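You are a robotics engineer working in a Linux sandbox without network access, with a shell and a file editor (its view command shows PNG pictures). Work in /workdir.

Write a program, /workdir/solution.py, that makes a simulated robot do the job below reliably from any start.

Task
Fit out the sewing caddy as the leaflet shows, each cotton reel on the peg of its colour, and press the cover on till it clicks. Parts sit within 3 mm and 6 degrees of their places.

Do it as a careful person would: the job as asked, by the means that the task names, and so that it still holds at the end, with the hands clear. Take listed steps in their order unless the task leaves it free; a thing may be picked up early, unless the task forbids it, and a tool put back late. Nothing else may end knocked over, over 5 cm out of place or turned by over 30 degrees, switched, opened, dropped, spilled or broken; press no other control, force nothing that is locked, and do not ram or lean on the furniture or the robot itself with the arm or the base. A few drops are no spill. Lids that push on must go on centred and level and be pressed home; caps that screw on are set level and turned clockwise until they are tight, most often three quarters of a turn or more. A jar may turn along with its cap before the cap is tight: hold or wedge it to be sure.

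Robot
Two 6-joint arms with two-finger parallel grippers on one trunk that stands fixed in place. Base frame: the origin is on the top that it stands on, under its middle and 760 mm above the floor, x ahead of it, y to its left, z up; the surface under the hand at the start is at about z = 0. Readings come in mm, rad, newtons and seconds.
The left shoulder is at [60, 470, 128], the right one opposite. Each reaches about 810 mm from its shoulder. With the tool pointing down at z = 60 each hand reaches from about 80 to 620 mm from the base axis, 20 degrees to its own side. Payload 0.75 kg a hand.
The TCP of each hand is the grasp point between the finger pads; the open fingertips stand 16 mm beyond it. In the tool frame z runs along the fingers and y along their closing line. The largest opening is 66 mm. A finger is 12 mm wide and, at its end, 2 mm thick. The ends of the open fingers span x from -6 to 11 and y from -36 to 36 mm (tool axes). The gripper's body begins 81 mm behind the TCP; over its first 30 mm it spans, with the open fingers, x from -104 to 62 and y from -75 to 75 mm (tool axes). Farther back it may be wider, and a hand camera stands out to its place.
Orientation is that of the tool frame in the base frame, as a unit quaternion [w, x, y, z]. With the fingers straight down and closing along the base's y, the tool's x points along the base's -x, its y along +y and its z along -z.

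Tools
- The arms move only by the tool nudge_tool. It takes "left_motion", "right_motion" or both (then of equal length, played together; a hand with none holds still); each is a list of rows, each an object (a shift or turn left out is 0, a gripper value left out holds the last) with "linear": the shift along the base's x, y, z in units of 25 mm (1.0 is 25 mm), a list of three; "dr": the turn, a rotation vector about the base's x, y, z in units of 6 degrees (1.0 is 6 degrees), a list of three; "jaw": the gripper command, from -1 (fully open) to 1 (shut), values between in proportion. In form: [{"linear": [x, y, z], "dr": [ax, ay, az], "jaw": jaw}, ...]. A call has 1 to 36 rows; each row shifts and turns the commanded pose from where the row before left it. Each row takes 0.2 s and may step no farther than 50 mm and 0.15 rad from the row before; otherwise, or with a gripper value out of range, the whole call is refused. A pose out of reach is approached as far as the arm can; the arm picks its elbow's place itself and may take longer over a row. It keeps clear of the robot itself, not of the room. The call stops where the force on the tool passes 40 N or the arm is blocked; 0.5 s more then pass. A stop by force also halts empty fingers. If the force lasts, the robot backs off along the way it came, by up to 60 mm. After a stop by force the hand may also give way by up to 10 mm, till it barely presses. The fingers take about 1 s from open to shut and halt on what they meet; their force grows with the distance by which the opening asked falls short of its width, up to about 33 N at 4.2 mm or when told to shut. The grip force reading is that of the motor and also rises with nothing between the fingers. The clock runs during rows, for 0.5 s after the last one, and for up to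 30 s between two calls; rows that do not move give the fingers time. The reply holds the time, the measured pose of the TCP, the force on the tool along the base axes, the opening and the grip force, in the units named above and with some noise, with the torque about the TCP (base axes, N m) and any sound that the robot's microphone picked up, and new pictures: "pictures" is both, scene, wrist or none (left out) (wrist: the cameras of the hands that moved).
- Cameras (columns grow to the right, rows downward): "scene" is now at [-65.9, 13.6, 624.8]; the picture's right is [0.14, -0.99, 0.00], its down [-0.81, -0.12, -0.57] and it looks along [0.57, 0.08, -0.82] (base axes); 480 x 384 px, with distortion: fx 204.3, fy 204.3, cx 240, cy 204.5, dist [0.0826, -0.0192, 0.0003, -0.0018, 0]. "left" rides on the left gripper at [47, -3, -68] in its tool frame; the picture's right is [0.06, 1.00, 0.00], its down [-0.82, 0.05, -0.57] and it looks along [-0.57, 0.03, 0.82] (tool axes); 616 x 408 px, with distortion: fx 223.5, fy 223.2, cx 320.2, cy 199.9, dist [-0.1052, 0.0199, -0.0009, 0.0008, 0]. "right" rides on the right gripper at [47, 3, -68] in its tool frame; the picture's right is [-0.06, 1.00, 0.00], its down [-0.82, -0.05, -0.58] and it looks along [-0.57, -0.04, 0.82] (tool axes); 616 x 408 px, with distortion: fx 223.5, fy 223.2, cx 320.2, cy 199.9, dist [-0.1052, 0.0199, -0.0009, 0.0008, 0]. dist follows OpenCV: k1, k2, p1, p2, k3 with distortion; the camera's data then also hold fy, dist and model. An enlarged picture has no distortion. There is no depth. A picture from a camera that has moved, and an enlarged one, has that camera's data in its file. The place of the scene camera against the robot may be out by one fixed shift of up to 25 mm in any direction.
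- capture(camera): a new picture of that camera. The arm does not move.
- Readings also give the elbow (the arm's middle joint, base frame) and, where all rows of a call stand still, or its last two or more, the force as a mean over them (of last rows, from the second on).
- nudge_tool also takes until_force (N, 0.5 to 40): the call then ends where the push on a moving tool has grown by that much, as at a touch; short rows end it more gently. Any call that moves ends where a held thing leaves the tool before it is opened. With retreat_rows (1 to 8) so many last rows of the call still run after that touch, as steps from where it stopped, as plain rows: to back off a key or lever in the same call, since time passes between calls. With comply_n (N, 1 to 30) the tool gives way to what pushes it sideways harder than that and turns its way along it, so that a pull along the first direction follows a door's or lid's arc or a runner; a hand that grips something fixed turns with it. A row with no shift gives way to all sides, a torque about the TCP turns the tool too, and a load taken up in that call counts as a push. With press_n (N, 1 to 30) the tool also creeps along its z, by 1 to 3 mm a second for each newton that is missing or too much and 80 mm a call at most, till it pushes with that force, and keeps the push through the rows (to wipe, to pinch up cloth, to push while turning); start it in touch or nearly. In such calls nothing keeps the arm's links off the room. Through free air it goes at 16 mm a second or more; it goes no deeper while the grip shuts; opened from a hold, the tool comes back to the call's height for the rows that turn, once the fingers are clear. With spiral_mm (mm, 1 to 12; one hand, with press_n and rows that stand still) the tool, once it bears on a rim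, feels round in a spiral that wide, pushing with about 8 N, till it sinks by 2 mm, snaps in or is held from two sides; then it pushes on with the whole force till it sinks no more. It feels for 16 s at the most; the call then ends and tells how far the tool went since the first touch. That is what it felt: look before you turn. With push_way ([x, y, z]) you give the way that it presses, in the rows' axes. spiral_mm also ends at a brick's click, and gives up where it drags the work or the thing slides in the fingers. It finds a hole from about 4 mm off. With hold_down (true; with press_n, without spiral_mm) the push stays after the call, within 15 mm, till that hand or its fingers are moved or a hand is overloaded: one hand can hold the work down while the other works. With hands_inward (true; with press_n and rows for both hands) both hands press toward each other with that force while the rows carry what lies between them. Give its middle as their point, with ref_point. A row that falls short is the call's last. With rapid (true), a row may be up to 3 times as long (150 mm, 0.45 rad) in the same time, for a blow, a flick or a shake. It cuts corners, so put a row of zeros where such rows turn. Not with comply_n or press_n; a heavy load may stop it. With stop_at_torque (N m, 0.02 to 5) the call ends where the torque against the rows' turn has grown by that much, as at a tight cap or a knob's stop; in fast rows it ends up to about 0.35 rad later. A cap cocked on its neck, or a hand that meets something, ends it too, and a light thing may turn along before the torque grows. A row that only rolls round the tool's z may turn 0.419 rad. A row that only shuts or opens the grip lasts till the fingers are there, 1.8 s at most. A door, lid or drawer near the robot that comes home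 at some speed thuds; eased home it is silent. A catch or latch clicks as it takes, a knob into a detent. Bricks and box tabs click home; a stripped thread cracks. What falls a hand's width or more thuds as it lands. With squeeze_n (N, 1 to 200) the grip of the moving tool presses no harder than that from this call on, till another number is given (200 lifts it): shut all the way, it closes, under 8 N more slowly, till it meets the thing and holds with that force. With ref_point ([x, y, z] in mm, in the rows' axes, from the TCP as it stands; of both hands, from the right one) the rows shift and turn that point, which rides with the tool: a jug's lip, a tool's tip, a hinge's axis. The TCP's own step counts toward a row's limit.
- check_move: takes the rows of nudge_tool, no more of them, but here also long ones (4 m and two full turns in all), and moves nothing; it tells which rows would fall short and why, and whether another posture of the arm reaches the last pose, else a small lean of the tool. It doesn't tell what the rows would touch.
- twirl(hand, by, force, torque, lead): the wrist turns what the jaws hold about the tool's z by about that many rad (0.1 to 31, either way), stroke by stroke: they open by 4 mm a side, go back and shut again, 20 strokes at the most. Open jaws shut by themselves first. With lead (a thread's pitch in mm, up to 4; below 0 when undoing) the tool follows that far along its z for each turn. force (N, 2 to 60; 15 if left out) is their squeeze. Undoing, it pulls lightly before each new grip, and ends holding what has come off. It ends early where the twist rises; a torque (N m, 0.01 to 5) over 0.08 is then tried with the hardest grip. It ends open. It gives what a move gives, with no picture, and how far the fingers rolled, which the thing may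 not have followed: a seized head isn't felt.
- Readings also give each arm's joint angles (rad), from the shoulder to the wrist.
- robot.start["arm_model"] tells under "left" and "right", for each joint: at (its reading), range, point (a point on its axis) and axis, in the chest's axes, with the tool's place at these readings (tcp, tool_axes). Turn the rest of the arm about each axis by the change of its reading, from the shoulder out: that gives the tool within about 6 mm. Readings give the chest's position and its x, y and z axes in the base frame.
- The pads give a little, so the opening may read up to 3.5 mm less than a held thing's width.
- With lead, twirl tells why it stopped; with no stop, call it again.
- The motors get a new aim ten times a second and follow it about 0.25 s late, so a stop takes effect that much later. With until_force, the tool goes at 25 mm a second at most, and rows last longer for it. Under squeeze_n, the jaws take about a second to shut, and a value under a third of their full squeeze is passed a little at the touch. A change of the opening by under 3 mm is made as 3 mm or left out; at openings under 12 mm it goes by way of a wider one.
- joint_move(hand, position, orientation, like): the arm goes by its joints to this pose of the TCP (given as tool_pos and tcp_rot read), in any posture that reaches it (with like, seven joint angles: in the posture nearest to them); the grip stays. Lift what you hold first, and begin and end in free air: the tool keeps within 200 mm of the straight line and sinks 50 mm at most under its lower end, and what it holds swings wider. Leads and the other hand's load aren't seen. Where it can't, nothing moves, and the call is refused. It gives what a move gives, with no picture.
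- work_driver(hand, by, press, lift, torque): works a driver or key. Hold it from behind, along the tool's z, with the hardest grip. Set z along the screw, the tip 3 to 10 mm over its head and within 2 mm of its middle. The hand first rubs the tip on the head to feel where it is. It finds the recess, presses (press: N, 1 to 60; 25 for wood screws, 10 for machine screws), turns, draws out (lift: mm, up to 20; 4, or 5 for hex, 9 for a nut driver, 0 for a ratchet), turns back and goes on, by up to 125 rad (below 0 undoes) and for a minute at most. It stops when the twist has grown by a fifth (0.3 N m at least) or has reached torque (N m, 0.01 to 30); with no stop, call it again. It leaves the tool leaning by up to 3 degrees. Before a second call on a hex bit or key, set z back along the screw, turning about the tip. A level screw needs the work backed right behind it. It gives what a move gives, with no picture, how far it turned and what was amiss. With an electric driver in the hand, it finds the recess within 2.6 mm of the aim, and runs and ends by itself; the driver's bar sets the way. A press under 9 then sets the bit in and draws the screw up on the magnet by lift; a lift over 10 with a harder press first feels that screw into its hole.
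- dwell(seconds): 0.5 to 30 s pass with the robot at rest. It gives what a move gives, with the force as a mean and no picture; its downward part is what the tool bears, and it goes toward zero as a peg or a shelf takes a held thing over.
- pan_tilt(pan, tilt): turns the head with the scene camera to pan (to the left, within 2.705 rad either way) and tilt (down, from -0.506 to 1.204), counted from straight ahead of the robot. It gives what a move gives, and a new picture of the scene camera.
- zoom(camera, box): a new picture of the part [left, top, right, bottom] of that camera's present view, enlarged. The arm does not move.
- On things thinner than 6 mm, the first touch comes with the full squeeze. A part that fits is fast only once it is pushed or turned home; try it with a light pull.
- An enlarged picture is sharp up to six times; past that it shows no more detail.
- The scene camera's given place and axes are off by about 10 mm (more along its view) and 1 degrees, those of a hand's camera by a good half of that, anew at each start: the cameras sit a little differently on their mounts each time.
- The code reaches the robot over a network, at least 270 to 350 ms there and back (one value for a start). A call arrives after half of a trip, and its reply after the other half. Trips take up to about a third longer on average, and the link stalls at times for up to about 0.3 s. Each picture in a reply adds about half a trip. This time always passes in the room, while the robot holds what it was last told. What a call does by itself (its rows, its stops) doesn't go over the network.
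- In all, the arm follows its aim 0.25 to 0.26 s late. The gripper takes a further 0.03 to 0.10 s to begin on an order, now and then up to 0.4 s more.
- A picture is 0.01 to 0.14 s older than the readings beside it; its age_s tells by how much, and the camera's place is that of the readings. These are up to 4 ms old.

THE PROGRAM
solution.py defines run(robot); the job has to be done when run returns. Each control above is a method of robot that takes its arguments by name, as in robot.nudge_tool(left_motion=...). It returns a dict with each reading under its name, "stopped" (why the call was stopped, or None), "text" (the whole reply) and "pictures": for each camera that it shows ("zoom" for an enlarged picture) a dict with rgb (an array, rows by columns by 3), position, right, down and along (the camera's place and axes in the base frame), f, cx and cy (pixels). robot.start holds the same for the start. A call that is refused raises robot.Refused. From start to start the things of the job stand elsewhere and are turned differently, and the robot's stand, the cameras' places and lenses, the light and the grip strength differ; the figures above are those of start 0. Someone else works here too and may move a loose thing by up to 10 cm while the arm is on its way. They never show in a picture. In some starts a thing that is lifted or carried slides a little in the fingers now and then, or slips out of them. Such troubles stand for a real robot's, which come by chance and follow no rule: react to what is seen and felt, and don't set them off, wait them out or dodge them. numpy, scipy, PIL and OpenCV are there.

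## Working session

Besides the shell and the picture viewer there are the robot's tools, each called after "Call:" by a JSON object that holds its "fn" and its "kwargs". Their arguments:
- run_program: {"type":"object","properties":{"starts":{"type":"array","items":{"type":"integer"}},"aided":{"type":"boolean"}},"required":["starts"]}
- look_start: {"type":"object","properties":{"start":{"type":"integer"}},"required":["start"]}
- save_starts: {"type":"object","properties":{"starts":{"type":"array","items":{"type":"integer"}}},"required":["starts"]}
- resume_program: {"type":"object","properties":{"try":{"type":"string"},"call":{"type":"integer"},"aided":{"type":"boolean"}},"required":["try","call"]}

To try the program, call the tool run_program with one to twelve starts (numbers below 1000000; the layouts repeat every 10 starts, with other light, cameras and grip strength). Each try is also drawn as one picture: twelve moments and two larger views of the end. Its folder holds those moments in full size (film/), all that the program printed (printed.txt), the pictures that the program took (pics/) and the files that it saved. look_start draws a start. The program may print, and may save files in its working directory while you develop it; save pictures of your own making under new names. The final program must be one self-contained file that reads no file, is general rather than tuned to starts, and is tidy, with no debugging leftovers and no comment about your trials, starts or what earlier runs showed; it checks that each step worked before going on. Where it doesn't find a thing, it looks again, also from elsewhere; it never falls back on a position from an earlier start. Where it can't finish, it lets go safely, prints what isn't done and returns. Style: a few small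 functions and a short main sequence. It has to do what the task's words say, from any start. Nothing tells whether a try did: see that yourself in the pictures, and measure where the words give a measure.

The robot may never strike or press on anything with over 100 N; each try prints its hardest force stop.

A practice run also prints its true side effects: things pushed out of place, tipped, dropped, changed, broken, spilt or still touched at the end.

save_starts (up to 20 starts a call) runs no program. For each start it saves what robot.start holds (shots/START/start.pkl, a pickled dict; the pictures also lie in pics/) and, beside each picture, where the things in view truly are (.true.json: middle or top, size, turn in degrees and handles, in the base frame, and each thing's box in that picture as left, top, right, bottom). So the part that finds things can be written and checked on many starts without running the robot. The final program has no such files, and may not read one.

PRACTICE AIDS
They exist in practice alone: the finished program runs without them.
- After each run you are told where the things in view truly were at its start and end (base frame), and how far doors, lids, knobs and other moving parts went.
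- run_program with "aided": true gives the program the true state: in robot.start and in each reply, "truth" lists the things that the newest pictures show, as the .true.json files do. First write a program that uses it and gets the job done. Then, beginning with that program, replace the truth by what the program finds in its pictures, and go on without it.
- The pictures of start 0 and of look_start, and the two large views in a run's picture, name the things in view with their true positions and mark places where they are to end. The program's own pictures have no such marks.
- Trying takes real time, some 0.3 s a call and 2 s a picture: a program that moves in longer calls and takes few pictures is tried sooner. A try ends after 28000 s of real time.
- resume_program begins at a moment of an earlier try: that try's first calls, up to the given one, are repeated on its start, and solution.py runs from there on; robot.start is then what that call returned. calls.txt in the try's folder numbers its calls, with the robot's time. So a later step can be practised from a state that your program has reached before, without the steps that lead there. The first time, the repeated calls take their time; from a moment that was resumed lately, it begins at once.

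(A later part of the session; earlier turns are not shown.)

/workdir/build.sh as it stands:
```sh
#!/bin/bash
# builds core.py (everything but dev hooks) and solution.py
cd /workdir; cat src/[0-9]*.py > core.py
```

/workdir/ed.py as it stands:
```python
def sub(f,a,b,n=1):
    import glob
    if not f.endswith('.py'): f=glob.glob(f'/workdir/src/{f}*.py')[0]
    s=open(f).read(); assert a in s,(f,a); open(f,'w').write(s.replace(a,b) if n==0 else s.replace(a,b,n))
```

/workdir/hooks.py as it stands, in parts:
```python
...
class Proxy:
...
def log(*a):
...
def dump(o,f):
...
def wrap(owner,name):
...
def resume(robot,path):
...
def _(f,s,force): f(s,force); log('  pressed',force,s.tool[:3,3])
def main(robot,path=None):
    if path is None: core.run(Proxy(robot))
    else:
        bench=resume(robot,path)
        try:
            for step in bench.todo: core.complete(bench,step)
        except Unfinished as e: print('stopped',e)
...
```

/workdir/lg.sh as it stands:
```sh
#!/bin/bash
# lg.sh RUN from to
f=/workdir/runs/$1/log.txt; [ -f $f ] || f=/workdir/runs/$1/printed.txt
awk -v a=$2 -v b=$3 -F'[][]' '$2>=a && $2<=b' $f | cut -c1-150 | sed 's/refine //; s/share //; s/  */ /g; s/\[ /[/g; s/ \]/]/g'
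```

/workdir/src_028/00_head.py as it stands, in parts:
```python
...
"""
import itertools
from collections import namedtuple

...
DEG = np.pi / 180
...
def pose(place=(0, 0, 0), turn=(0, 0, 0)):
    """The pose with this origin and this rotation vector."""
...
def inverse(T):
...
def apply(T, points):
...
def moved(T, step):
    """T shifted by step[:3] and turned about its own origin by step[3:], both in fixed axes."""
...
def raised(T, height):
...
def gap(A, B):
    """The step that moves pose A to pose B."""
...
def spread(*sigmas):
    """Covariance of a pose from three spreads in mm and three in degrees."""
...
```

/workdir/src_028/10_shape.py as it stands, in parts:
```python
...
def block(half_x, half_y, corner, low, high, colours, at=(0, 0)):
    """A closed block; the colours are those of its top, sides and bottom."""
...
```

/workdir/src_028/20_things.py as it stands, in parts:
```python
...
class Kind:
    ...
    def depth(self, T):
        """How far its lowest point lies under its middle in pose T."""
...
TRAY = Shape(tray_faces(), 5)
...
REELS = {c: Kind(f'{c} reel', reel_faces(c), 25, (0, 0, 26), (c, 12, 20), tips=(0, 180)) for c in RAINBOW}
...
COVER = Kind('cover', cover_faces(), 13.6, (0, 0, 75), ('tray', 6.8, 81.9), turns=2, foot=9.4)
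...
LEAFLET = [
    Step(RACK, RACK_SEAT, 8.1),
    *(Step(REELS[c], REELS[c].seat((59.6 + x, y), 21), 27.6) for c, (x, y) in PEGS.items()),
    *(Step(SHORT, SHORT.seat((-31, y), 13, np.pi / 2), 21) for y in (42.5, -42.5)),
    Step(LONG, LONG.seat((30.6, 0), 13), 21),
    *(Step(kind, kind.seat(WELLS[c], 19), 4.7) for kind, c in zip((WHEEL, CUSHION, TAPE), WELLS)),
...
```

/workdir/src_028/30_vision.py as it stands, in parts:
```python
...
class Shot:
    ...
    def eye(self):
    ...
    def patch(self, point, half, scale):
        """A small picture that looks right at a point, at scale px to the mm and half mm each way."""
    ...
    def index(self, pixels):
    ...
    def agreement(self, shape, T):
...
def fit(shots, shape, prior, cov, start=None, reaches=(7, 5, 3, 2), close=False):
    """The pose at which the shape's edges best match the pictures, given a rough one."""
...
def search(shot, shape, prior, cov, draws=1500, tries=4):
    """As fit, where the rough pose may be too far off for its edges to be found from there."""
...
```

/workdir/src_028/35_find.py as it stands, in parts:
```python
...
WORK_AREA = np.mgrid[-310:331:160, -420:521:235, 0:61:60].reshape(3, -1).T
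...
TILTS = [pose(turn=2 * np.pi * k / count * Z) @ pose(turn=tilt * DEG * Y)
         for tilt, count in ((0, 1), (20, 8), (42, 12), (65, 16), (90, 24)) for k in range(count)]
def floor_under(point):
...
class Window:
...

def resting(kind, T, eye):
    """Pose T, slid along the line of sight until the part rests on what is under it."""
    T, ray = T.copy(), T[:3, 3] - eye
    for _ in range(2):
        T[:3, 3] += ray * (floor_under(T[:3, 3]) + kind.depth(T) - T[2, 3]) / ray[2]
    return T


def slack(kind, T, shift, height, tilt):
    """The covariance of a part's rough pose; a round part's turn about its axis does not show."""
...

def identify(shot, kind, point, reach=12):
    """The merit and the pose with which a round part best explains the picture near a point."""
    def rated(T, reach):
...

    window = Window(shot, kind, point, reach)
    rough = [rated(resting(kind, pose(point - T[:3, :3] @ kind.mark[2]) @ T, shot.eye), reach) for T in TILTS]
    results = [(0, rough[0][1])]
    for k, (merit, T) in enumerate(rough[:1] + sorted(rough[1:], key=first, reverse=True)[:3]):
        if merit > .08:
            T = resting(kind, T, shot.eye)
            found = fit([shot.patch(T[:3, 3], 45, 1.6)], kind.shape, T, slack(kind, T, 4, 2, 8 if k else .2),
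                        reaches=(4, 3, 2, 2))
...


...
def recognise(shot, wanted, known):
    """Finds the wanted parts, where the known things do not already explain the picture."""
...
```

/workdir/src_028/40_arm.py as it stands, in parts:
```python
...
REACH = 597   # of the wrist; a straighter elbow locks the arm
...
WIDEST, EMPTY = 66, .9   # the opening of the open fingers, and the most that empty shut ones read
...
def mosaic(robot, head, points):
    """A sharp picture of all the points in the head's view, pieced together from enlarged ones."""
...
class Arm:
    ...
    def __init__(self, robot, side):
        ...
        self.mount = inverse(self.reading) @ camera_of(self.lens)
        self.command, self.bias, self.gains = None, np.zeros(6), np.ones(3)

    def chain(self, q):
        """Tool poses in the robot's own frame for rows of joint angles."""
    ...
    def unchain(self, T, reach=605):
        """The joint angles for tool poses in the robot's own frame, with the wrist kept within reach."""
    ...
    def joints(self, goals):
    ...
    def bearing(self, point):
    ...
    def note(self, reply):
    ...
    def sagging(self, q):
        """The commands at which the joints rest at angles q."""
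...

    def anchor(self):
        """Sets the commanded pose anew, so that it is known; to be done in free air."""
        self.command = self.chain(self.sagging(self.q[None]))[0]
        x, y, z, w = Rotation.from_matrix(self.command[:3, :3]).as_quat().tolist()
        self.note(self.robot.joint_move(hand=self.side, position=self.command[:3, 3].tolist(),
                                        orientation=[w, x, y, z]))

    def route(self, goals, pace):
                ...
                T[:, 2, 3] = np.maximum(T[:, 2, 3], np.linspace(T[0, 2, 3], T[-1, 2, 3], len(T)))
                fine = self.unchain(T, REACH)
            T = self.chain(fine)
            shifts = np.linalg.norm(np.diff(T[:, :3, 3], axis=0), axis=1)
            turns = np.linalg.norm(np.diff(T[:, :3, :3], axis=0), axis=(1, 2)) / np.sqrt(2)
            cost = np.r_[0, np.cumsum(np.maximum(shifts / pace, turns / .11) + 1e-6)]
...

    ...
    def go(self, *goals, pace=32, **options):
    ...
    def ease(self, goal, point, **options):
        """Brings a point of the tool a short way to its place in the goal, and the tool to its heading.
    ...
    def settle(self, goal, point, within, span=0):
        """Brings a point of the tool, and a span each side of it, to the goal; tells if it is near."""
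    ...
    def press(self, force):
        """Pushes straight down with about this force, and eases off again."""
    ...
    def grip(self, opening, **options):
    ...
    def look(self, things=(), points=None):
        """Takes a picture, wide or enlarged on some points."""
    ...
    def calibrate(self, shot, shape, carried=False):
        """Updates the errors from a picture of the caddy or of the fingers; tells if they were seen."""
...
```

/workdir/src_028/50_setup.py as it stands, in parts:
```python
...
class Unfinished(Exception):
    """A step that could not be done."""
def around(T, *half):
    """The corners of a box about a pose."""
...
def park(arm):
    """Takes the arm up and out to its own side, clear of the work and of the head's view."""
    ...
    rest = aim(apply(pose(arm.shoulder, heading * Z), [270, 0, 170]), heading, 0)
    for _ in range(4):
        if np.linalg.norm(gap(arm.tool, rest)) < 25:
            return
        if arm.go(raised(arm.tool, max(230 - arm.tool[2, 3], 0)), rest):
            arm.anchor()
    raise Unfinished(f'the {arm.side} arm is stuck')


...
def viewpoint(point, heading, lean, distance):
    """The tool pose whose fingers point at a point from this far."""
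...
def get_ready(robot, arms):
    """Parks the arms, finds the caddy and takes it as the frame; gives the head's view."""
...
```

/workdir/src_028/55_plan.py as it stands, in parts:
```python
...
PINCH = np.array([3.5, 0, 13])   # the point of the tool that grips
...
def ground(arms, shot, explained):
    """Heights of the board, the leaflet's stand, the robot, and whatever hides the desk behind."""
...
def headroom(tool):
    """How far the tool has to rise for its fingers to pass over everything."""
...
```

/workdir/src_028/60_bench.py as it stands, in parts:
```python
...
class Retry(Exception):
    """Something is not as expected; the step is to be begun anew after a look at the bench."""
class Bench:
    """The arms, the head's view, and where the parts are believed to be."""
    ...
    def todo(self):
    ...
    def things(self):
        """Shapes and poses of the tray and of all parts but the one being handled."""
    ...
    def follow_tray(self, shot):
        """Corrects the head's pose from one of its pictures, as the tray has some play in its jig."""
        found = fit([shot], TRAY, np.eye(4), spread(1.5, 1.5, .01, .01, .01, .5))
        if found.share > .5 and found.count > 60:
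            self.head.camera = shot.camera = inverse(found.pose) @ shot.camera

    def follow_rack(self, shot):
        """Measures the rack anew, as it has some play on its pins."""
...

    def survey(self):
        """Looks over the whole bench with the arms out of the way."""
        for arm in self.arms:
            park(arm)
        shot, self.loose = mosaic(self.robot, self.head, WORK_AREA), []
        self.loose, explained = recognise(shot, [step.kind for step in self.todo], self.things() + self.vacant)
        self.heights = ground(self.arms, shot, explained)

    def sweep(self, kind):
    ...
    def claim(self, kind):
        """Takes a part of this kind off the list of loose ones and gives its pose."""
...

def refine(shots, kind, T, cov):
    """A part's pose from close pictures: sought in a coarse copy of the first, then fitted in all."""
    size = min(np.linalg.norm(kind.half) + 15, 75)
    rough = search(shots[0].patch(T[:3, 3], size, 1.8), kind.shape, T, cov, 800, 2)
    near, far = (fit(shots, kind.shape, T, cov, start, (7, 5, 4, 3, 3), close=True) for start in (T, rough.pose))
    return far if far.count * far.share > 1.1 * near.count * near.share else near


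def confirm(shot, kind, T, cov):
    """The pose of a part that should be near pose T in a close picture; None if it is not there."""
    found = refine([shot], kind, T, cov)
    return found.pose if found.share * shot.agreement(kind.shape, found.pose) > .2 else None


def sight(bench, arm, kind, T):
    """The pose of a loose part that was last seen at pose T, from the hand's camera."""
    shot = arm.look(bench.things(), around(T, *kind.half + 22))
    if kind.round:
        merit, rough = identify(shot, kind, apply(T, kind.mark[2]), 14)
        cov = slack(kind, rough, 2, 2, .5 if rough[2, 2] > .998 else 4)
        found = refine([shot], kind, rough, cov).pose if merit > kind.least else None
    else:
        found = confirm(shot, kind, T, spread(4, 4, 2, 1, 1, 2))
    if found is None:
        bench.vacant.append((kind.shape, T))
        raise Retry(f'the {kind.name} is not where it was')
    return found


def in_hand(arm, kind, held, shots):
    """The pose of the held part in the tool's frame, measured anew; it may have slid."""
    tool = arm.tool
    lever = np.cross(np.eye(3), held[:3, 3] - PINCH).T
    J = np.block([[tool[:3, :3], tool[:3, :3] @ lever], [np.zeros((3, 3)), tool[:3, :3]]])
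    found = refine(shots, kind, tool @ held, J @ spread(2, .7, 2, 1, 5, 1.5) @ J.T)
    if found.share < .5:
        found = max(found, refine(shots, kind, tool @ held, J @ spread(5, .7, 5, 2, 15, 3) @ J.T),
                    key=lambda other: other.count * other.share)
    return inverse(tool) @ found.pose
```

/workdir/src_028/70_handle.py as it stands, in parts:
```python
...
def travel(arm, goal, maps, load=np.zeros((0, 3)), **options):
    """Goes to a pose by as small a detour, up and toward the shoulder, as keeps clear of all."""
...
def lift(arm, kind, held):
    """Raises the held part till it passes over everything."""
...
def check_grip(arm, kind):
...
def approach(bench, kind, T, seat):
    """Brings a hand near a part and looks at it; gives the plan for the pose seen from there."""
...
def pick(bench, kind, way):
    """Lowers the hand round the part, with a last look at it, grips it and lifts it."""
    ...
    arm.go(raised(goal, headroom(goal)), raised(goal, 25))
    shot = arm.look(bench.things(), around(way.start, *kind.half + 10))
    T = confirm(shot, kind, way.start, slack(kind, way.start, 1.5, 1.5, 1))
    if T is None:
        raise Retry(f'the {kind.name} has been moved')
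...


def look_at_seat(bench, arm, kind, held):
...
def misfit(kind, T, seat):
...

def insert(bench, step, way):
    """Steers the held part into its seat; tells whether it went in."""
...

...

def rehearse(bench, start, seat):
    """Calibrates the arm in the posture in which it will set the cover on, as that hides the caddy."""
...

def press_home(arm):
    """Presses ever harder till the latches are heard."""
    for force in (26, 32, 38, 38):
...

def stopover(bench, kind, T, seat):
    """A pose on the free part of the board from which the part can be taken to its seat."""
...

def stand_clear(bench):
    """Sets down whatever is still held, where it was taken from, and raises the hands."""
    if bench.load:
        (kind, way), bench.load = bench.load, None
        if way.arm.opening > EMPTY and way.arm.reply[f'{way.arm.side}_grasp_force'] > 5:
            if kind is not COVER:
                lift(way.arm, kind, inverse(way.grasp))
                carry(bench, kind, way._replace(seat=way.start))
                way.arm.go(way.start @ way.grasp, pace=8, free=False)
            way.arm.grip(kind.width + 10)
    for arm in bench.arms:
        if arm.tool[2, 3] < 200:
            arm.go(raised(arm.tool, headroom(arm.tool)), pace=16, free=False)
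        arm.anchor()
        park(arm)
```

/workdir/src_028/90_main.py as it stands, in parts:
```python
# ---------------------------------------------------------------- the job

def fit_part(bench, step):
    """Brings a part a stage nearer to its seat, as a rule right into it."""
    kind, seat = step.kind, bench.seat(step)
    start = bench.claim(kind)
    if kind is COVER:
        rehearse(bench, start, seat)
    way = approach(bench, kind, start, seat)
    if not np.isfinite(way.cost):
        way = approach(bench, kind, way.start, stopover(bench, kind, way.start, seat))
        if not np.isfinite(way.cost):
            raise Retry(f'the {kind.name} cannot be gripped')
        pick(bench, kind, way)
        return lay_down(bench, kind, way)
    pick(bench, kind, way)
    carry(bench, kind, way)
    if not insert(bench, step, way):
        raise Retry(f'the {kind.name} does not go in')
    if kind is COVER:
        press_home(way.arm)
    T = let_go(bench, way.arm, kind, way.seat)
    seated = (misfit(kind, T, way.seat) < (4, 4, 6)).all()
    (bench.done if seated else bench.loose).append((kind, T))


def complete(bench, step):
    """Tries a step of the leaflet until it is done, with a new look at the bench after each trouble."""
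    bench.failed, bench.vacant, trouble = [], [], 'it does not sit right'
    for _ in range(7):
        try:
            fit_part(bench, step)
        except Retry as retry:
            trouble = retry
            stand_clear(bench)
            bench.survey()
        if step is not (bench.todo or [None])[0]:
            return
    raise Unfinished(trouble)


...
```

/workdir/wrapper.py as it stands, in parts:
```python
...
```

View /workdir/v/a.png

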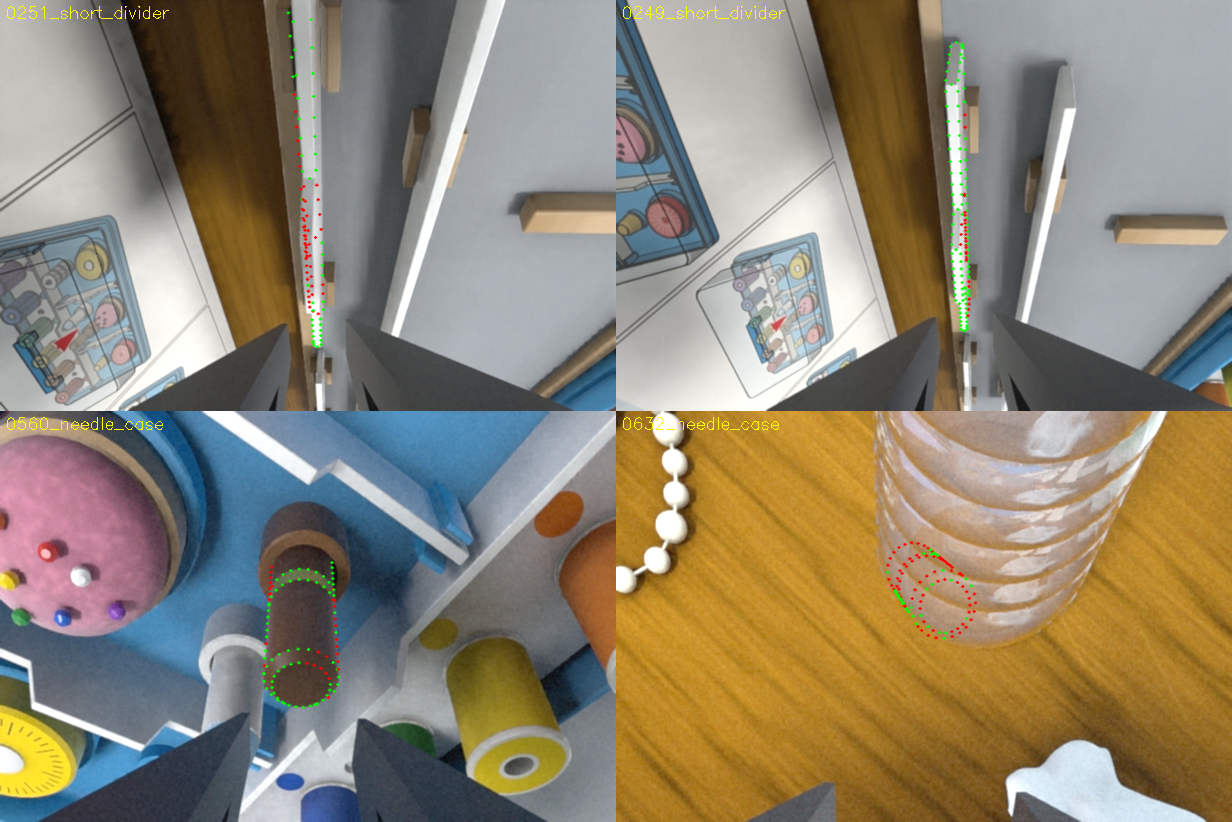

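```bash
cd /workdir; cat > e.py <<'E'
from ed import sub
# arm: joint limits, anchor to a posture
sub('40',"""    def anchor(self):
        \"\"\"Sets the commanded pose anew, so that it is known; to be done in free air.\"\"\"
        self.command = self.chain(self.sagging(self.q[None]))[0]
        x, y, z, w = Rotation.from_matrix(self.command[:3, :3]).as_quat().tolist()
        self.note(self.robot.joint_move(hand=self.side, position=self.command[:3, 3].tolist(),
                                        orientation=[w, x, y, z]))
""","""    def anchor(self, q):
        \"\"\"Goes to these joint angles by the robot's own way, after which the commanded pose is known.\"\"\"
        command = self.chain(self.sagging(q[None]))[0]
        x, y, z, w = Rotation.from_matrix(command[:3, :3]).as_quat().tolist()
        posture = {} if q is self.q else {'like': self.robot.start[f'{self.side}_joint angles']}
        with contextlib.suppress(self.robot.Refused):
            self.note(self.robot.joint_move(hand=self.side, position=command[:3, 3].tolist(),
                                            orientation=[w, x, y, z], **posture))
            self.command = command
""")
sub('40',"""        self.command, self.bias, self.gains = None, np.zeros(6), np.ones(3)
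""","""        self.command, self.bias, self.gains = self.reading, np.zeros(6), np.ones(3)
""")
sub('40',"""                fine = self.unchain(T, REACH)
            T = self.chain(fine)
""","""                fine = self.unchain(T, REACH)
            fine = np.clip(fine, self.limits[:, 0] + .1, self.limits[:, 1] - .1)
            T = self.chain(fine)
""")
sub('00',"import itertools\n","import contextlib\nimport itertools\n")
sub('50',"""    for _ in range(4):
        if np.linalg.norm(gap(arm.tool, rest)) < 25:
            return
        if arm.go(raised(arm.tool, max(230 - arm.tool[2, 3], 0)), rest):
            arm.anchor()
""","""    for attempt in range(5):
        if np.linalg.norm(gap(arm.tool, rest)) < 25:
            return
        if arm.go(raised(arm.tool, max(230 - arm.tool[2, 3], 0)), rest):
            arm.anchor(arm.joints(rest)[0] if attempt else arm.q)
""")
sub('50',"        arm.anchor()\n","        arm.anchor(arm.q)\n")
# finding: raised hypotheses
sub('35','''def resting(kind, T, eye):
    """Pose T, slid along the line of sight until the part rests on what is under it."""
    T, ray = T.copy(), T[:3, 3] - eye
    for _ in range(2):
        T[:3, 3] += ray * (floor_under(T[:3, 3]) + kind.depth(T) - T[2, 3]) / ray[2]
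    return T
''','''def clearance(kind, T):
    """How far a part's lowest point lies over the board or the desk."""
    return T[2, 3] - kind.depth(T) - floor_under(T[:3, 3])


def resting(kind, T, eye, height):
    """Pose T, slid along the line of sight until the part has this clearance."""
    T, ray = T.copy(), T[:3, 3] - eye
    for _ in range(2):
        T[:3, 3] += ray * (height - clearance(kind, T)) / ray[2]
    return T
''')
sub('35',"def identify(shot, kind, point, reach=12):","def identify(shot, kind, point, reach=12, height=0):")
sub('35',"""    rough = [rated(resting(kind, pose(point - T[:3, :3] @ kind.mark[2]) @ T, shot.eye), reach) for T in TILTS]
""","""    rough = [rated(resting(kind, pose(point - T[:3, :3] @ kind.mark[2]) @ T, shot.eye, height), reach)
             for T in TILTS]
""")
sub('35',"T = resting(kind, T, shot.eye)\n","T = resting(kind, T, shot.eye, height)\n")
# bench
sub('60','''        found = fit([shot], TRAY, np.eye(4), spread(1.5, 1.5, .01, .01, .01, .5))
        if found.share > .5 and found.count > 60:
            self.head.camera = shot.camera = inverse(found.pose) @ shot.camera
''','''        found = fit([shot], TRAY, np.eye(4), spread(1.5, 1.5, .01, .01, .01, .5))
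        if found.share > .5 and found.count > 60:
            self.head.camera = shot.camera = inverse(found.pose) @ shot.camera
        return found.share > .3
''')
sub('60','''    def survey(self):
        """Looks over the whole bench with the arms out of the way."""
        for arm in self.arms:
            park(arm)
        shot, self.loose = mosaic(self.robot, self.head, WORK_AREA), []
        self.loose, explained = recognise(shot, [step.kind for step in self.todo], self.things() + self.vacant)
        self.heights = ground(self.arms, shot, explained)
''','''    def survey(self, next_part=None):
        """Looks over the whole bench with the arms out of the way; the next part's pose may be known."""
        for arm in self.arms:
            park(arm)
        shot, wanted = mosaic(self.robot, self.head, WORK_AREA), [step.kind for step in self.todo]
        self.loose = [] if next_part is None else [(wanted.pop(0), next_part)]
        shot.blockers = self.things()[1:]
        if not self.follow_tray(shot):
            raise Unfinished('the tray has left its place')
        shot.blockers = []
        found, explained = recognise(shot, wanted, self.things() + self.vacant)
        self.loose += found
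        self.heights = ground(self.arms, shot, explained)
''')
s=open('src/60_bench.py').read(); s=s[:s.index('def refine(')]+'''def refine(shots, kind, T, cov):
    """A part's pose from close pictures: sought in a coarse copy of the first, then fitted in all."""
    size = min(np.linalg.norm(kind.half) + 15, 75)
    rough = search(shots[0].patch(T[:3, 3], size, 1.8), kind.shape, T, cov, 800, 2)
    best = fit(shots, kind.shape, T, cov, T, (7, 5, 4, 3, 3), close=True)
    steps = np.random.default_rng(0).multivariate_normal(np.zeros(6), cov / 3, 6)
    for start in [rough.pose] + [moved(T, step) for step in steps]:
        found = fit(shots, kind.shape, T, cov, start, (7, 5, 4, 3, 3), close=True)
        if found.count * found.share > 1.1 * best.count * best.share:
            best = found
        if best.share > .55:
            break
    return best


def confirm(bench, arm, kind, T, cov, least=.48):
    """The pose of a part that should be near pose T, from the hand's camera; None if it is not there."""
    shot = arm.look(bench.things(), around(T, *kind.half + 12))
    found = refine([shot], kind, T, cov)
    return found.pose if found.share > least and shot.agreement(kind.shape, found.pose) > .12 else None


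def sight(bench, arm, kind, T):
    """The pose of a loose part that was seen at pose T; it may lie higher, on other things."""
    for rise in (0, 12, 24, 36, 48):
        height = max(clearance(kind, T), 0) + rise
        guess = resting(kind, T, bench.head.eye, height)
        if kind.round:
            shot = arm.look(bench.things(), around(guess, *kind.half + 22))
            merit, guess = identify(shot, kind, apply(guess, kind.mark[2]), 14, height)
            found = merit > kind.least and refine([shot], kind, guess, slack(kind, guess, 2, 2, .5 if guess[2, 2] > .998 else 4))
            if found and found.share > .48:
                return found.pose
        elif (found := confirm(bench, arm, kind, guess, spread(4, 4, 2, 1, 1, 2))) is not None:
            return found
    bench.vacant.append((kind.shape, T))
    raise Retry(f'the {kind.name} is not where it was')


def in_hand(arm, kind, held, shots):
    """The pose of the held part in the tool's frame, measured anew; it may have slid."""
    tool = arm.tool
    lever = np.cross(np.eye(3), held[:3, 3] - PINCH).T
    J = np.block([[tool[:3, :3], tool[:3, :3] @ lever], [np.zeros((3, 3)), tool[:3, :3]]])
    found = refine(shots, kind, tool @ held, J @ spread(2, .7, 2, 1, 5, 1.5) @ J.T)
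    if found.share < .5:
        found = max(found, refine(shots, kind, tool @ held, J @ spread(5, .7, 5, 2, 15, 3) @ J.T),
                    key=lambda other: other.count * other.share)
    if kind.round and found.share < .42:
        raise Retry(f'the {kind.name} lies askew in the fingers')
    return inverse(tool) @ found.pose


'''
open('src/60_bench.py','w').write(s)
# handling
sub('70','''    shot = arm.look(bench.things(), around(way.start, *kind.half + 10))
    T = confirm(shot, kind, way.start, slack(kind, way.start, 1.5, 1.5, 1))
''','''    T = confirm(bench, arm, kind, way.start, slack(kind, way.start, 1.5, 1.5, 1), least=.33)
''')
s=open('src/70_handle.py').read()
a,b=s.index('def insert('),s.index('def rehearse(')
s=s[:a]+'''def lower(arm, goal, foot, depth):
    """Lowers a part's foot in short steps while it gets on and stays in line; gives the height left."""
    arm.ease(raised(goal, max(depth - 9, -2)), foot, free=False)
    before = depth + 1.5
    while True:
        miss = apply(arm.tool, foot) - apply(goal, foot)
        if miss[2] > before - 3 or before < 6 or np.linalg.norm(miss[:2]) > 5:
            return miss[2]
        before = miss[2]
        arm.go(raised(goal, max(before - 10, -4)), pace=8, free=False)


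def press_home(arm):
    """Presses ever harder on the cover; tells whether its latches were heard."""
    arm.heard = ''
    for force in (26, 32, 38):
        arm.press(force)
        if 'snap' in arm.heard or 'click' in arm.heard:
            return True
    return False


def insert(bench, step, way):
    """Steers the held part into its seat, aiming a little differently after each miss."""
    arm, kind = way.arm, step.kind
    spin, span = inverse(bench.seat(step)) @ way.seat, 0 if kind.round else kind.half[1]
    aims = np.random.default_rng(0).normal(size=(6 if kind.round else 15, 6)) * [.7, .7, 0, 0, 0, .7 / max(span, 50)]
    aims[:2] = 0
    allowed = (4, max(step.depth - 8, 3), 10) if kind.round else (4, 3 + (kind is COVER), 7)
    held = look_at_seat(bench, arm, kind, inverse(way.grasp))
    for offset in aims:
        arm.go(raised(bench.seat(step) @ spin, step.depth + 6) @ inverse(held), pace=16)
        held = look_at_seat(bench, arm, kind, held)
        if kind.round and (abs(misfit(kind, way.grasp @ held, np.eye(4))) > (10, 10, 25)).any():
            raise Retry(f'the {kind.name} has slid too far in the fingers')
        seat, foot = bench.seat(step) @ spin, apply(held, -kind.half[2] * Z)
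        goal = moved(seat, offset) @ inverse(held)
        arm.settle(raised(goal, step.depth + 3), foot, .6, span)
        if lower(arm, goal, foot, step.depth) < step.depth - 2.5:
            held = look_at_seat(bench, arm, kind, held)
            if (misfit(kind, arm.tool @ held, seat) < allowed).all() and (kind is not COVER or press_home(arm)):
                return
        arm.go(raised(arm.tool, step.depth + 6 + gap(arm.tool @ held, seat)[2]), pace=8, free=False)
    raise Retry(f'the {kind.name} does not go in')


'''+s[b:]
a,b=s.index('def press_home(arm):\n    """Presses ever harder till'),s.index('def stopover(')
s=s[:a]+'''def let_go(bench, arm, kind):
    arm.grip(kind.width + 5)
    bench.load = None
    arm.go(raised(arm.tool, headroom(arm.tool)), pace=16)


def sits(kind, T, seat):
    return T is not None and (abs(misfit(kind, T, seat @ kind.turns[np.argmax(kind.turns[:, :3, 0] @ (T[:3, 0] @ seat[:3, :3]))])) < (4, 4, 6)).all()


def inspect(bench, step, turns):
    """Looks at a part's seat from several sides; gives the part's pose if it is there or nearly."""
    kind, seat, maps, T = step.kind, bench.seat(step), bench.maps(), None
    arm = min(bench.arms, key=lambda arm: np.linalg.norm(arm.shoulder - seat[:3, 3]))
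    for turn in turns:
        view = viewpoint(seat[:3, 3], arm.bearing(seat[:3, 3]) + turn * DEG, 20 * DEG, 75 + kind.half[1] / 3)
        travel(arm, view, maps, opening=WIDEST)
        arm.calibrate(arm.look(bench.things()[1:]), TRAY)
        T = confirm(bench, arm, kind, seat, slack(kind, seat, 1.5, 2, 2), least=.55)
        if sits(kind, T, seat):
            break
    return T if T is not None and T[2, 3] > seat[2, 3] - 4 else None


def set_down(bench, kind, way):
    """Sets the held part down where the plan says."""
    carry(bench, kind, way)
    way.arm.go(raised(way.seat @ way.grasp, -1), pace=12, free=False)
    let_go(bench, way.arm, kind)


'''+s[b:]
s=s[:s.index('def stand_clear(')]+'''def stand_clear(bench):
    """Sets down whatever is still held, where it was taken from, and parks the arms."""
    if bench.load:
        kind, way = bench.load
        with contextlib.suppress(Retry):
            check_grip(way.arm, kind)
            lift(way.arm, kind, inverse(way.grasp))
            set_down(bench, kind, way._replace(seat=way.start))
        if bench.load:
            bench.load = None
            way.arm.grip(way.arm.opening + 8)
    for arm in bench.arms:
        if arm.tool[2, 3] < 200:
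            arm.go(raised(arm.tool, headroom(arm.tool)), pace=16, free=False)
        arm.anchor(arm.q)
        park(arm)


'''
open('src/70_handle.py','w').write(s)
open('src/90_main.py','w').write('''# ---------------------------------------------------------------- the job

def fetch(bench, kind, seat):
    """Picks up a part, by way of a stopover if it lies badly; gives the plan for it."""
    start = bench.claim(kind)
    if kind is COVER:
        rehearse(bench, start, seat)
    way = approach(bench, kind, start, seat)
    if not np.isfinite(way.cost):
        way = approach(bench, kind, way.start, stopover(bench, kind, way.start, seat))
        if np.isfinite(way.cost):
            pick(bench, kind, way)
            set_down(bench, kind, way)
            way = approach(bench, kind, way.seat, seat)
    if not np.isfinite(way.cost):
        bench.vacant.append((kind.shape, way.start))
        raise Retry(f'the {kind.name} cannot be gripped')
    pick(bench, kind, way)
    return way


def fit_part(bench, step):
    """Fits a part, and gives the pose in which it is seen to stay."""
    kind = step.kind
    way = fetch(bench, kind, bench.seat(step))
    carry(bench, kind, way)
    insert(bench, step, way)
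    let_go(bench, way.arm, kind)
    if kind is COVER:
        return way.seat
    T = confirm(bench, way.arm, kind, way.seat, slack(kind, way.seat, 1.5, 2, 2))
    if not sits(kind, T, way.seat):
        raise Retry(f'the {kind.name} does not sit right')
    return T


def complete(bench, step):
    """Tries a step of the leaflet until it is done, with a new look at everything after each trouble."""
    bench.failed, bench.vacant, trouble = [], [], None
    for attempt in range(8):
        try:
            if trouble:
                stand_clear(bench)
                T = inspect(bench, step, (-10 * attempt, 10 * attempt + 20))
                if step.kind is not COVER and sits(step.kind, T, bench.seat(step)):
                    return T
                bench.survey(T)
            return fit_part(bench, step)
        except Retry as retry:
            trouble = retry
    raise Unfinished(trouble)


def run(robot):
    bench = Bench(robot)
    try:
        bench.head = get_ready(robot, bench.arms)
        bench.survey()
        for step in LEAFLET:
            bench.done.append((step.kind, complete(bench, step)))
    except (Unfinished, robot.Refused) as trouble:
        print(f'Stopped: {trouble}. Not fitted:', ', '.join(step.kind.name for step in bench.todo))
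    with contextlib.suppress(Unfinished, robot.Refused):
        stand_clear(bench)
''')
E
python e.py; ./build.sh; python -c "import core"
```

```text
(no output)
```

```bash
cd /workdir; python - <<'E'
from ed import sub
sub('70',"    return T is not None and (abs(misfit(kind, T, seat @ kind.turns[np.argmax(kind.turns[:, :3, 0] @ (T[:3, 0] @ seat[:3, :3]))])) < (4, 4, 6)).all()","    return T is not None and (abs(misfit(kind, T, seat)) < (4, 4, 6)).all()")
sub('hooks.py',"for step in bench.todo: core.complete(bench,step)","for step in bench.todo[:steps]: bench.done.append((step.kind,core.complete(bench,step)))")
sub('hooks.py',"def main(robot,path=None):","def main(robot,path=None,steps=99):")
sub('hooks.py',"""    if path is None: core.run(Proxy(robot))
    else:""","""    try: main2(robot,path,steps)
    finally: dump(MOVES,'moves.pkl'); log('END t=%.0f'%S['clock'])
def main2(robot,path,steps):
    if path is None: core.run(Proxy(robot))
    else:""")
sub('hooks.py',"""        stand_clear(bench)
    dump(MOVES,'moves.pkl'); log('END t=%.0f'%S['clock'])""","""        stand_clear(bench)
@wrap(core,'lower')
def _(f,*a):
    n=S['n']; r=f(*a); log('  lowered in',S['n']-n,'left %.1f'%r); return r
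""")
E
./build.sh; ls runs/026_start34/state_0[01]*; cat > solution.py <<'E'
import sys; sys.path.insert(0,'/workdir')
import hooks, core, glob
from hooks import log
def run(robot):
    bench=hooks.resume(robot,glob.glob('/workdir/runs/026_start34/state_01_*')[0])
    core.stand_clear(bench)
    bench.survey()
    for step in core.LEAFLET:
        log('== step 0',step.kind.name,'t=0')
        T=core.inspect(bench,step,(-10,30))
        log('RESULT',step.kind.name,None if T is None else core.misfit(step.kind,T,bench.seat(step)))
        if step.kind is core.REELS['purple'] or step.kind is core.SHORT: core.stand_clear(bench)
E
```

```text
runs/026_start34/state_00_63.pkl
runs/026_start34/state_01_94.pkl
```

Call:
{"fn": "resume_program", "kwargs": {"try": "026_start34", "call": 94}}

```text
start 34: the program crashed; ended at 344 s after 129 calls; force stops 0; side effects: none; picture: runs/029_start34/film.png
truly, at the start (base frame, mm): reel rack middle [458.0, 15.0, 35.0], turned -90.0 degrees; red cotton reel middle [442.0, 192.0, 29.0], turned -90.0 degrees; orange cotton reel middle [540.0, 187.0, 29.0], turned 139.0 degrees; yellow cotton reel middle [375.0, 192.0, 29.0], turned -90.0 degrees; green cotton reel middle [482.0, 369.0, 12.0], turned 4.0 degrees; blue cotton reel middle [119.0, 167.0, 20.0], turned -22.0 degrees; purple cotton reel middle [442.0, 252.0, 29.0], turned -90.0 degrees; long divider middle [510.0, 15.0, 27.0], turned -90.0 degrees; short divider middle [540.0, 90.0, 27.0], turned -90.0 degrees; short divider middle [540.0, -60.0, 27.0], turned -90.0 degrees; needle wheel middle [219.0, 442.0, 9.0], turned -12.0 degrees; tape measure middle [217.0, 201.0, 18.0], turned -175.0 degrees; pin cushion middle [375.0, 252.0, 25.0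], turned -90.0 degrees; brass thimble middle [310.0, 229.0, 20.0], turned 70.0 degrees; white bobbin middle [245.0, 356.0, 6.0], turned 141.0 degrees; white bobbin middle [304.0, 263.0, 15.0], turned 1.0 degrees
truly, at the end (base frame, mm): reel rack middle [372.0, 16.0, 31.0], turned -90.0 degrees; red cotton reel middle [442.0, 192.0, 29.0], turned -90.0 degrees; orange cotton reel middle [540.0, 187.0, 29.0], turned 139.0 degrees; yellow cotton reel middle [375.0, 192.0, 29.0], turned -90.0 degrees; green cotton reel middle [482.0, 369.0, 12.0], turned 4.0 degrees; blue cotton reel middle [119.0, 167.0, 20.0], turned -22.0 degrees; purple cotton reel middle [442.0, 252.0, 29.0], turned -90.0 degrees; long divider middle [510.0, 15.0, 27.0], turned -90.0 degrees; short divider middle [540.0, 90.0, 27.0], turned -90.0 degrees; short divider middle [540.0, -60.0, 27.0], turned -90.0 degrees; needle wheel middle [219.0, 442.0, 9.0], turned -12.0 degrees; tape measure middle [217.0, 201.0, 18.0], turned -175.0 degrees; pin cushion middle [375.0, 252.0, 25.0], turned -90.0 degrees; brass thimble middle [310.0, 229.0, 20.0], turned 70.0 degrees; white bobbin middle [245.0, 356.0, 6.0], turned 141.0 degrees; white bobbin middle [304.0, 263.0, 15.0], turned 1.0 degrees
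Traceback (most recent call last):
  File "solution.py", line 10, in run
    T=core.inspect(bench,step,(-10,30))
  File "/workdir/core.py", line 1504, in inspect
    travel(arm, view, maps, opening=WIDEST)
    ~~~~~~^^^^^^^^^^^^^^^^^^^^^^^^^^^^^^^^^
  File "/workdir/core.py", line 1342, in travel
    raise Retry('the arm was stopped on its way')
core.Retry: the arm was stopped on its way
```

```bash
cd /workdir; ./lg.sh 029_start34 0 999 | cut -c1-200; tail -3 runs/029_start34/calls.txt
```

```text
[133] survey missing [] found [('cover', 69, -257, 50, 0), ('long divider', 199, 0, 27, 0), ('short divider', 229, -75, 27, 0), ('short divider', 22
[133] == step 0 reel rack t=0
[136] reel rack [0.6 0.8 0.5 -0.1 0.2 -0.] 0.86 n 420 at [60.2 0.8 31.2] axis [0.2 0.1] agree 0.89 confirm<inspect
[136] RESULT reel rack [1. 0.5 0.2]
[136] == step 0 red reel t=0
[139] red reel [-0.7 0.2 -0.1 1.3 3.6 0.] 0.15 n 36 at [63.4 101.1 40.7] axis [3.5 -1.4] agree 0.18 confirm<inspect
[142] red reel [5. 7.3 -1.4 -1.1 -3.5 -0.] 0.12 n 31 at [69.1 108.2 39.5] axis [-3.6 1.] agree 0.17 confirm<inspect
[142] RESULT red reel None
[142] == step 0 orange reel t=0
[145] orange reel [-0.9 0.6 0. 0.6 4.3 0.] 0.14 n 36 at [63.3 61.5 40.8] axis [4.2 -0.7] agree 0.18 confirm<inspect
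[148] orange reel [-2.7 -9. -0.3 0.5 4.6 0.] 0.12 n 32 at [61.5 51.9 40.5] axis [4.5 -0.6] agree 0.18 confirm<inspect
[148] RESULT orange reel None
[148] == step 0 yellow reel t=0
[151] yellow reel [0.6 0.5 0.7 -0.1 -0.3 -0.] 0.11 n 28 at [64.9 21.4 41.4] axis [-0.4 -0.] agree 0.18 confirm<inspect
[154] yellow reel [-0.5 0.8 -1.6 3.6 5.2 0.] 0.10 n 26 at [63.8 21.7 39.2] axis [5.1 -3.7] agree 0.15 confirm<inspect
[154] RESULT yellow reel None
[154] == step 0 green reel t=0
[157] green reel [0.3 0.6 0.6 -0.1 0.7 0.] 0.15 n 36 at [64.7 -18.5 41.3] axis [0.6 0.] agree 0.20 confirm<inspect
[160] green reel [5. 0.4 9.3 1.3 -2.8 -0.] 0.19 n 47 at [69.3 -18.7 50.] axis [-2.9 -1.4] agree 0.22 confirm<inspect
[160] RESULT green reel None
[160] == step 0 blue reel t=0
[163] blue reel [-1. 0. 0.3 1.7 4. 0.] 0.09 n 24 at [63.4 -59.1 40.9] axis [3.9 -1.8] agree 0.18 confirm<inspect
[166] blue reel [-0.2 0.9 1.1 0.6 -1.2 0.] 0.12 n 30 at [64.2 -58.2 41.7] axis [-1.3 -0.7] agree 0.23 confirm<inspect
[166] RESULT blue reel None
[166] == step 0 purple reel t=0
[169] purple reel [-1. 6.5 1.7 4.3 0.6 0.] 0.10 n 25 at [63.4 -92.6 42.3] axis [0.5 -4.4] agree 0.20 confirm<inspect
[172] purple reel [-1.2 0.7 0.7 -2.8 -0.6 -0.] 0.11 n 28 at [63.3 -98.4 41.2] axis [-0.7 2.7] agree 0.21 confirm<inspect
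[172] RESULT purple reel None
[178] == step 0 short divider t=0
[181] short divider [0.6 1.2 2. 0.3 0.3 -0.1] 0.20 n 28 at [-30.4 43.7 32.5] axis [0.3 -0.3] agree 0.01 confirm<inspect
[184] short divider [-0.5 -0.5 -1.3 0.3 2.1 1.3] 0.17 n 21 at [-31.5 42. 29.2] axis [2.1 -0.3] agree 0.01 confirm<inspect
[184] RESULT short divider None
[188] == step 0 short divider t=0
[191] short divider [0.8 1.2 -1.3 -2. 2.1 1.2] 0.21 n 27 at [-30.2 -41.3 29.2] axis [2.1 2.] agree 0.05 confirm<inspect
[194] short divider [0.3 -0.9 -2.5 -2.7 0.8 0.6] 0.24 n 33 at [-30.7 -43.4 28.] axis [0.8 2.7] agree 0.00 confirm<inspect
[194] RESULT short divider None
[198] == step 0 long divider t=0
[201] long divider [4.2 -0.4 2.3 -0.1 -10.8 -0.2] 0.46 n 86 at [34.8 -0.4 32.8] axis [-10.8 0.1] agree 0.87 confirm<inspect
[204] long divider [3.4 -0.5 2.5 1.1 -10.4 0.5] 0.42 n 96 at [34. -0.5 33.] axis [-10.3 -1.1] agree 0.75 confirm<inspect
[204] RESULT long divider None
[204] == step 0 needle wheel t=0
[207] needle wheel [-0.4 0.4 -3.3 2.6 1.3 0.] 0.19 n 42 at [-50.4 85.4 23.9] axis [1.3 -2.6] agree 0.29 confirm<inspect
[210] needle wheel [-0.5 -0.4 -4.1 2.2 0.9 0.] 0.20 n 43 at [-50.5 84.6 23.1] axis [0.9 -2.2] agree 0.28 confirm<inspect
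[210] RESULT needle wheel None
[210] == step 0 pin cushion t=0
[213] pin cushion [-0.5 4.4 -8. -1.2 1.2 0.] 0.39 n 48 at [-50.5 4.4 26.8] axis [1.2 1.2] agree 0.70 confirm<inspect
[216] pin cushion [-4. 2.5 -5.4 -2.5 -0.9 -0.] 0.40 n 51 at [-54. 2.5 29.5] axis [-0.9 2.5] agree 0.66 confirm<inspect
[216] RESULT pin cushion None
[216] == step 0 tape measure t=0
[219] tape measure [-4.3 -2.5 -5.9 4. 1.8 -0.] 0.32 n 62 at [-54.3 -87.5 21.6] axis [1.8 -4.] agree 0.60 confirm<inspect
[222] tape measure [1. -3.4 -9.8 -1. -0.3 0.] 0.32 n 61 at [-49. -88.4 17.7] axis [-0.3 1.] agree 0.74 confirm<inspect
[222] RESULT tape measure None
[222] == step 0 chalk pencil t=0
[223] STOPPED nudge_tool stopped in row 9 (left hand): the arm was blocked (hand on the other arm); the commanded pose is now the measured one
[223] RETRY the arm was stopped on its way
221 340.1 s capture
222 340.6 s zoom
223 343.6 s nudge_tool
```

```bash
cd /workdir; cp wrapper.py solution.py
```

```text
(no output)
```

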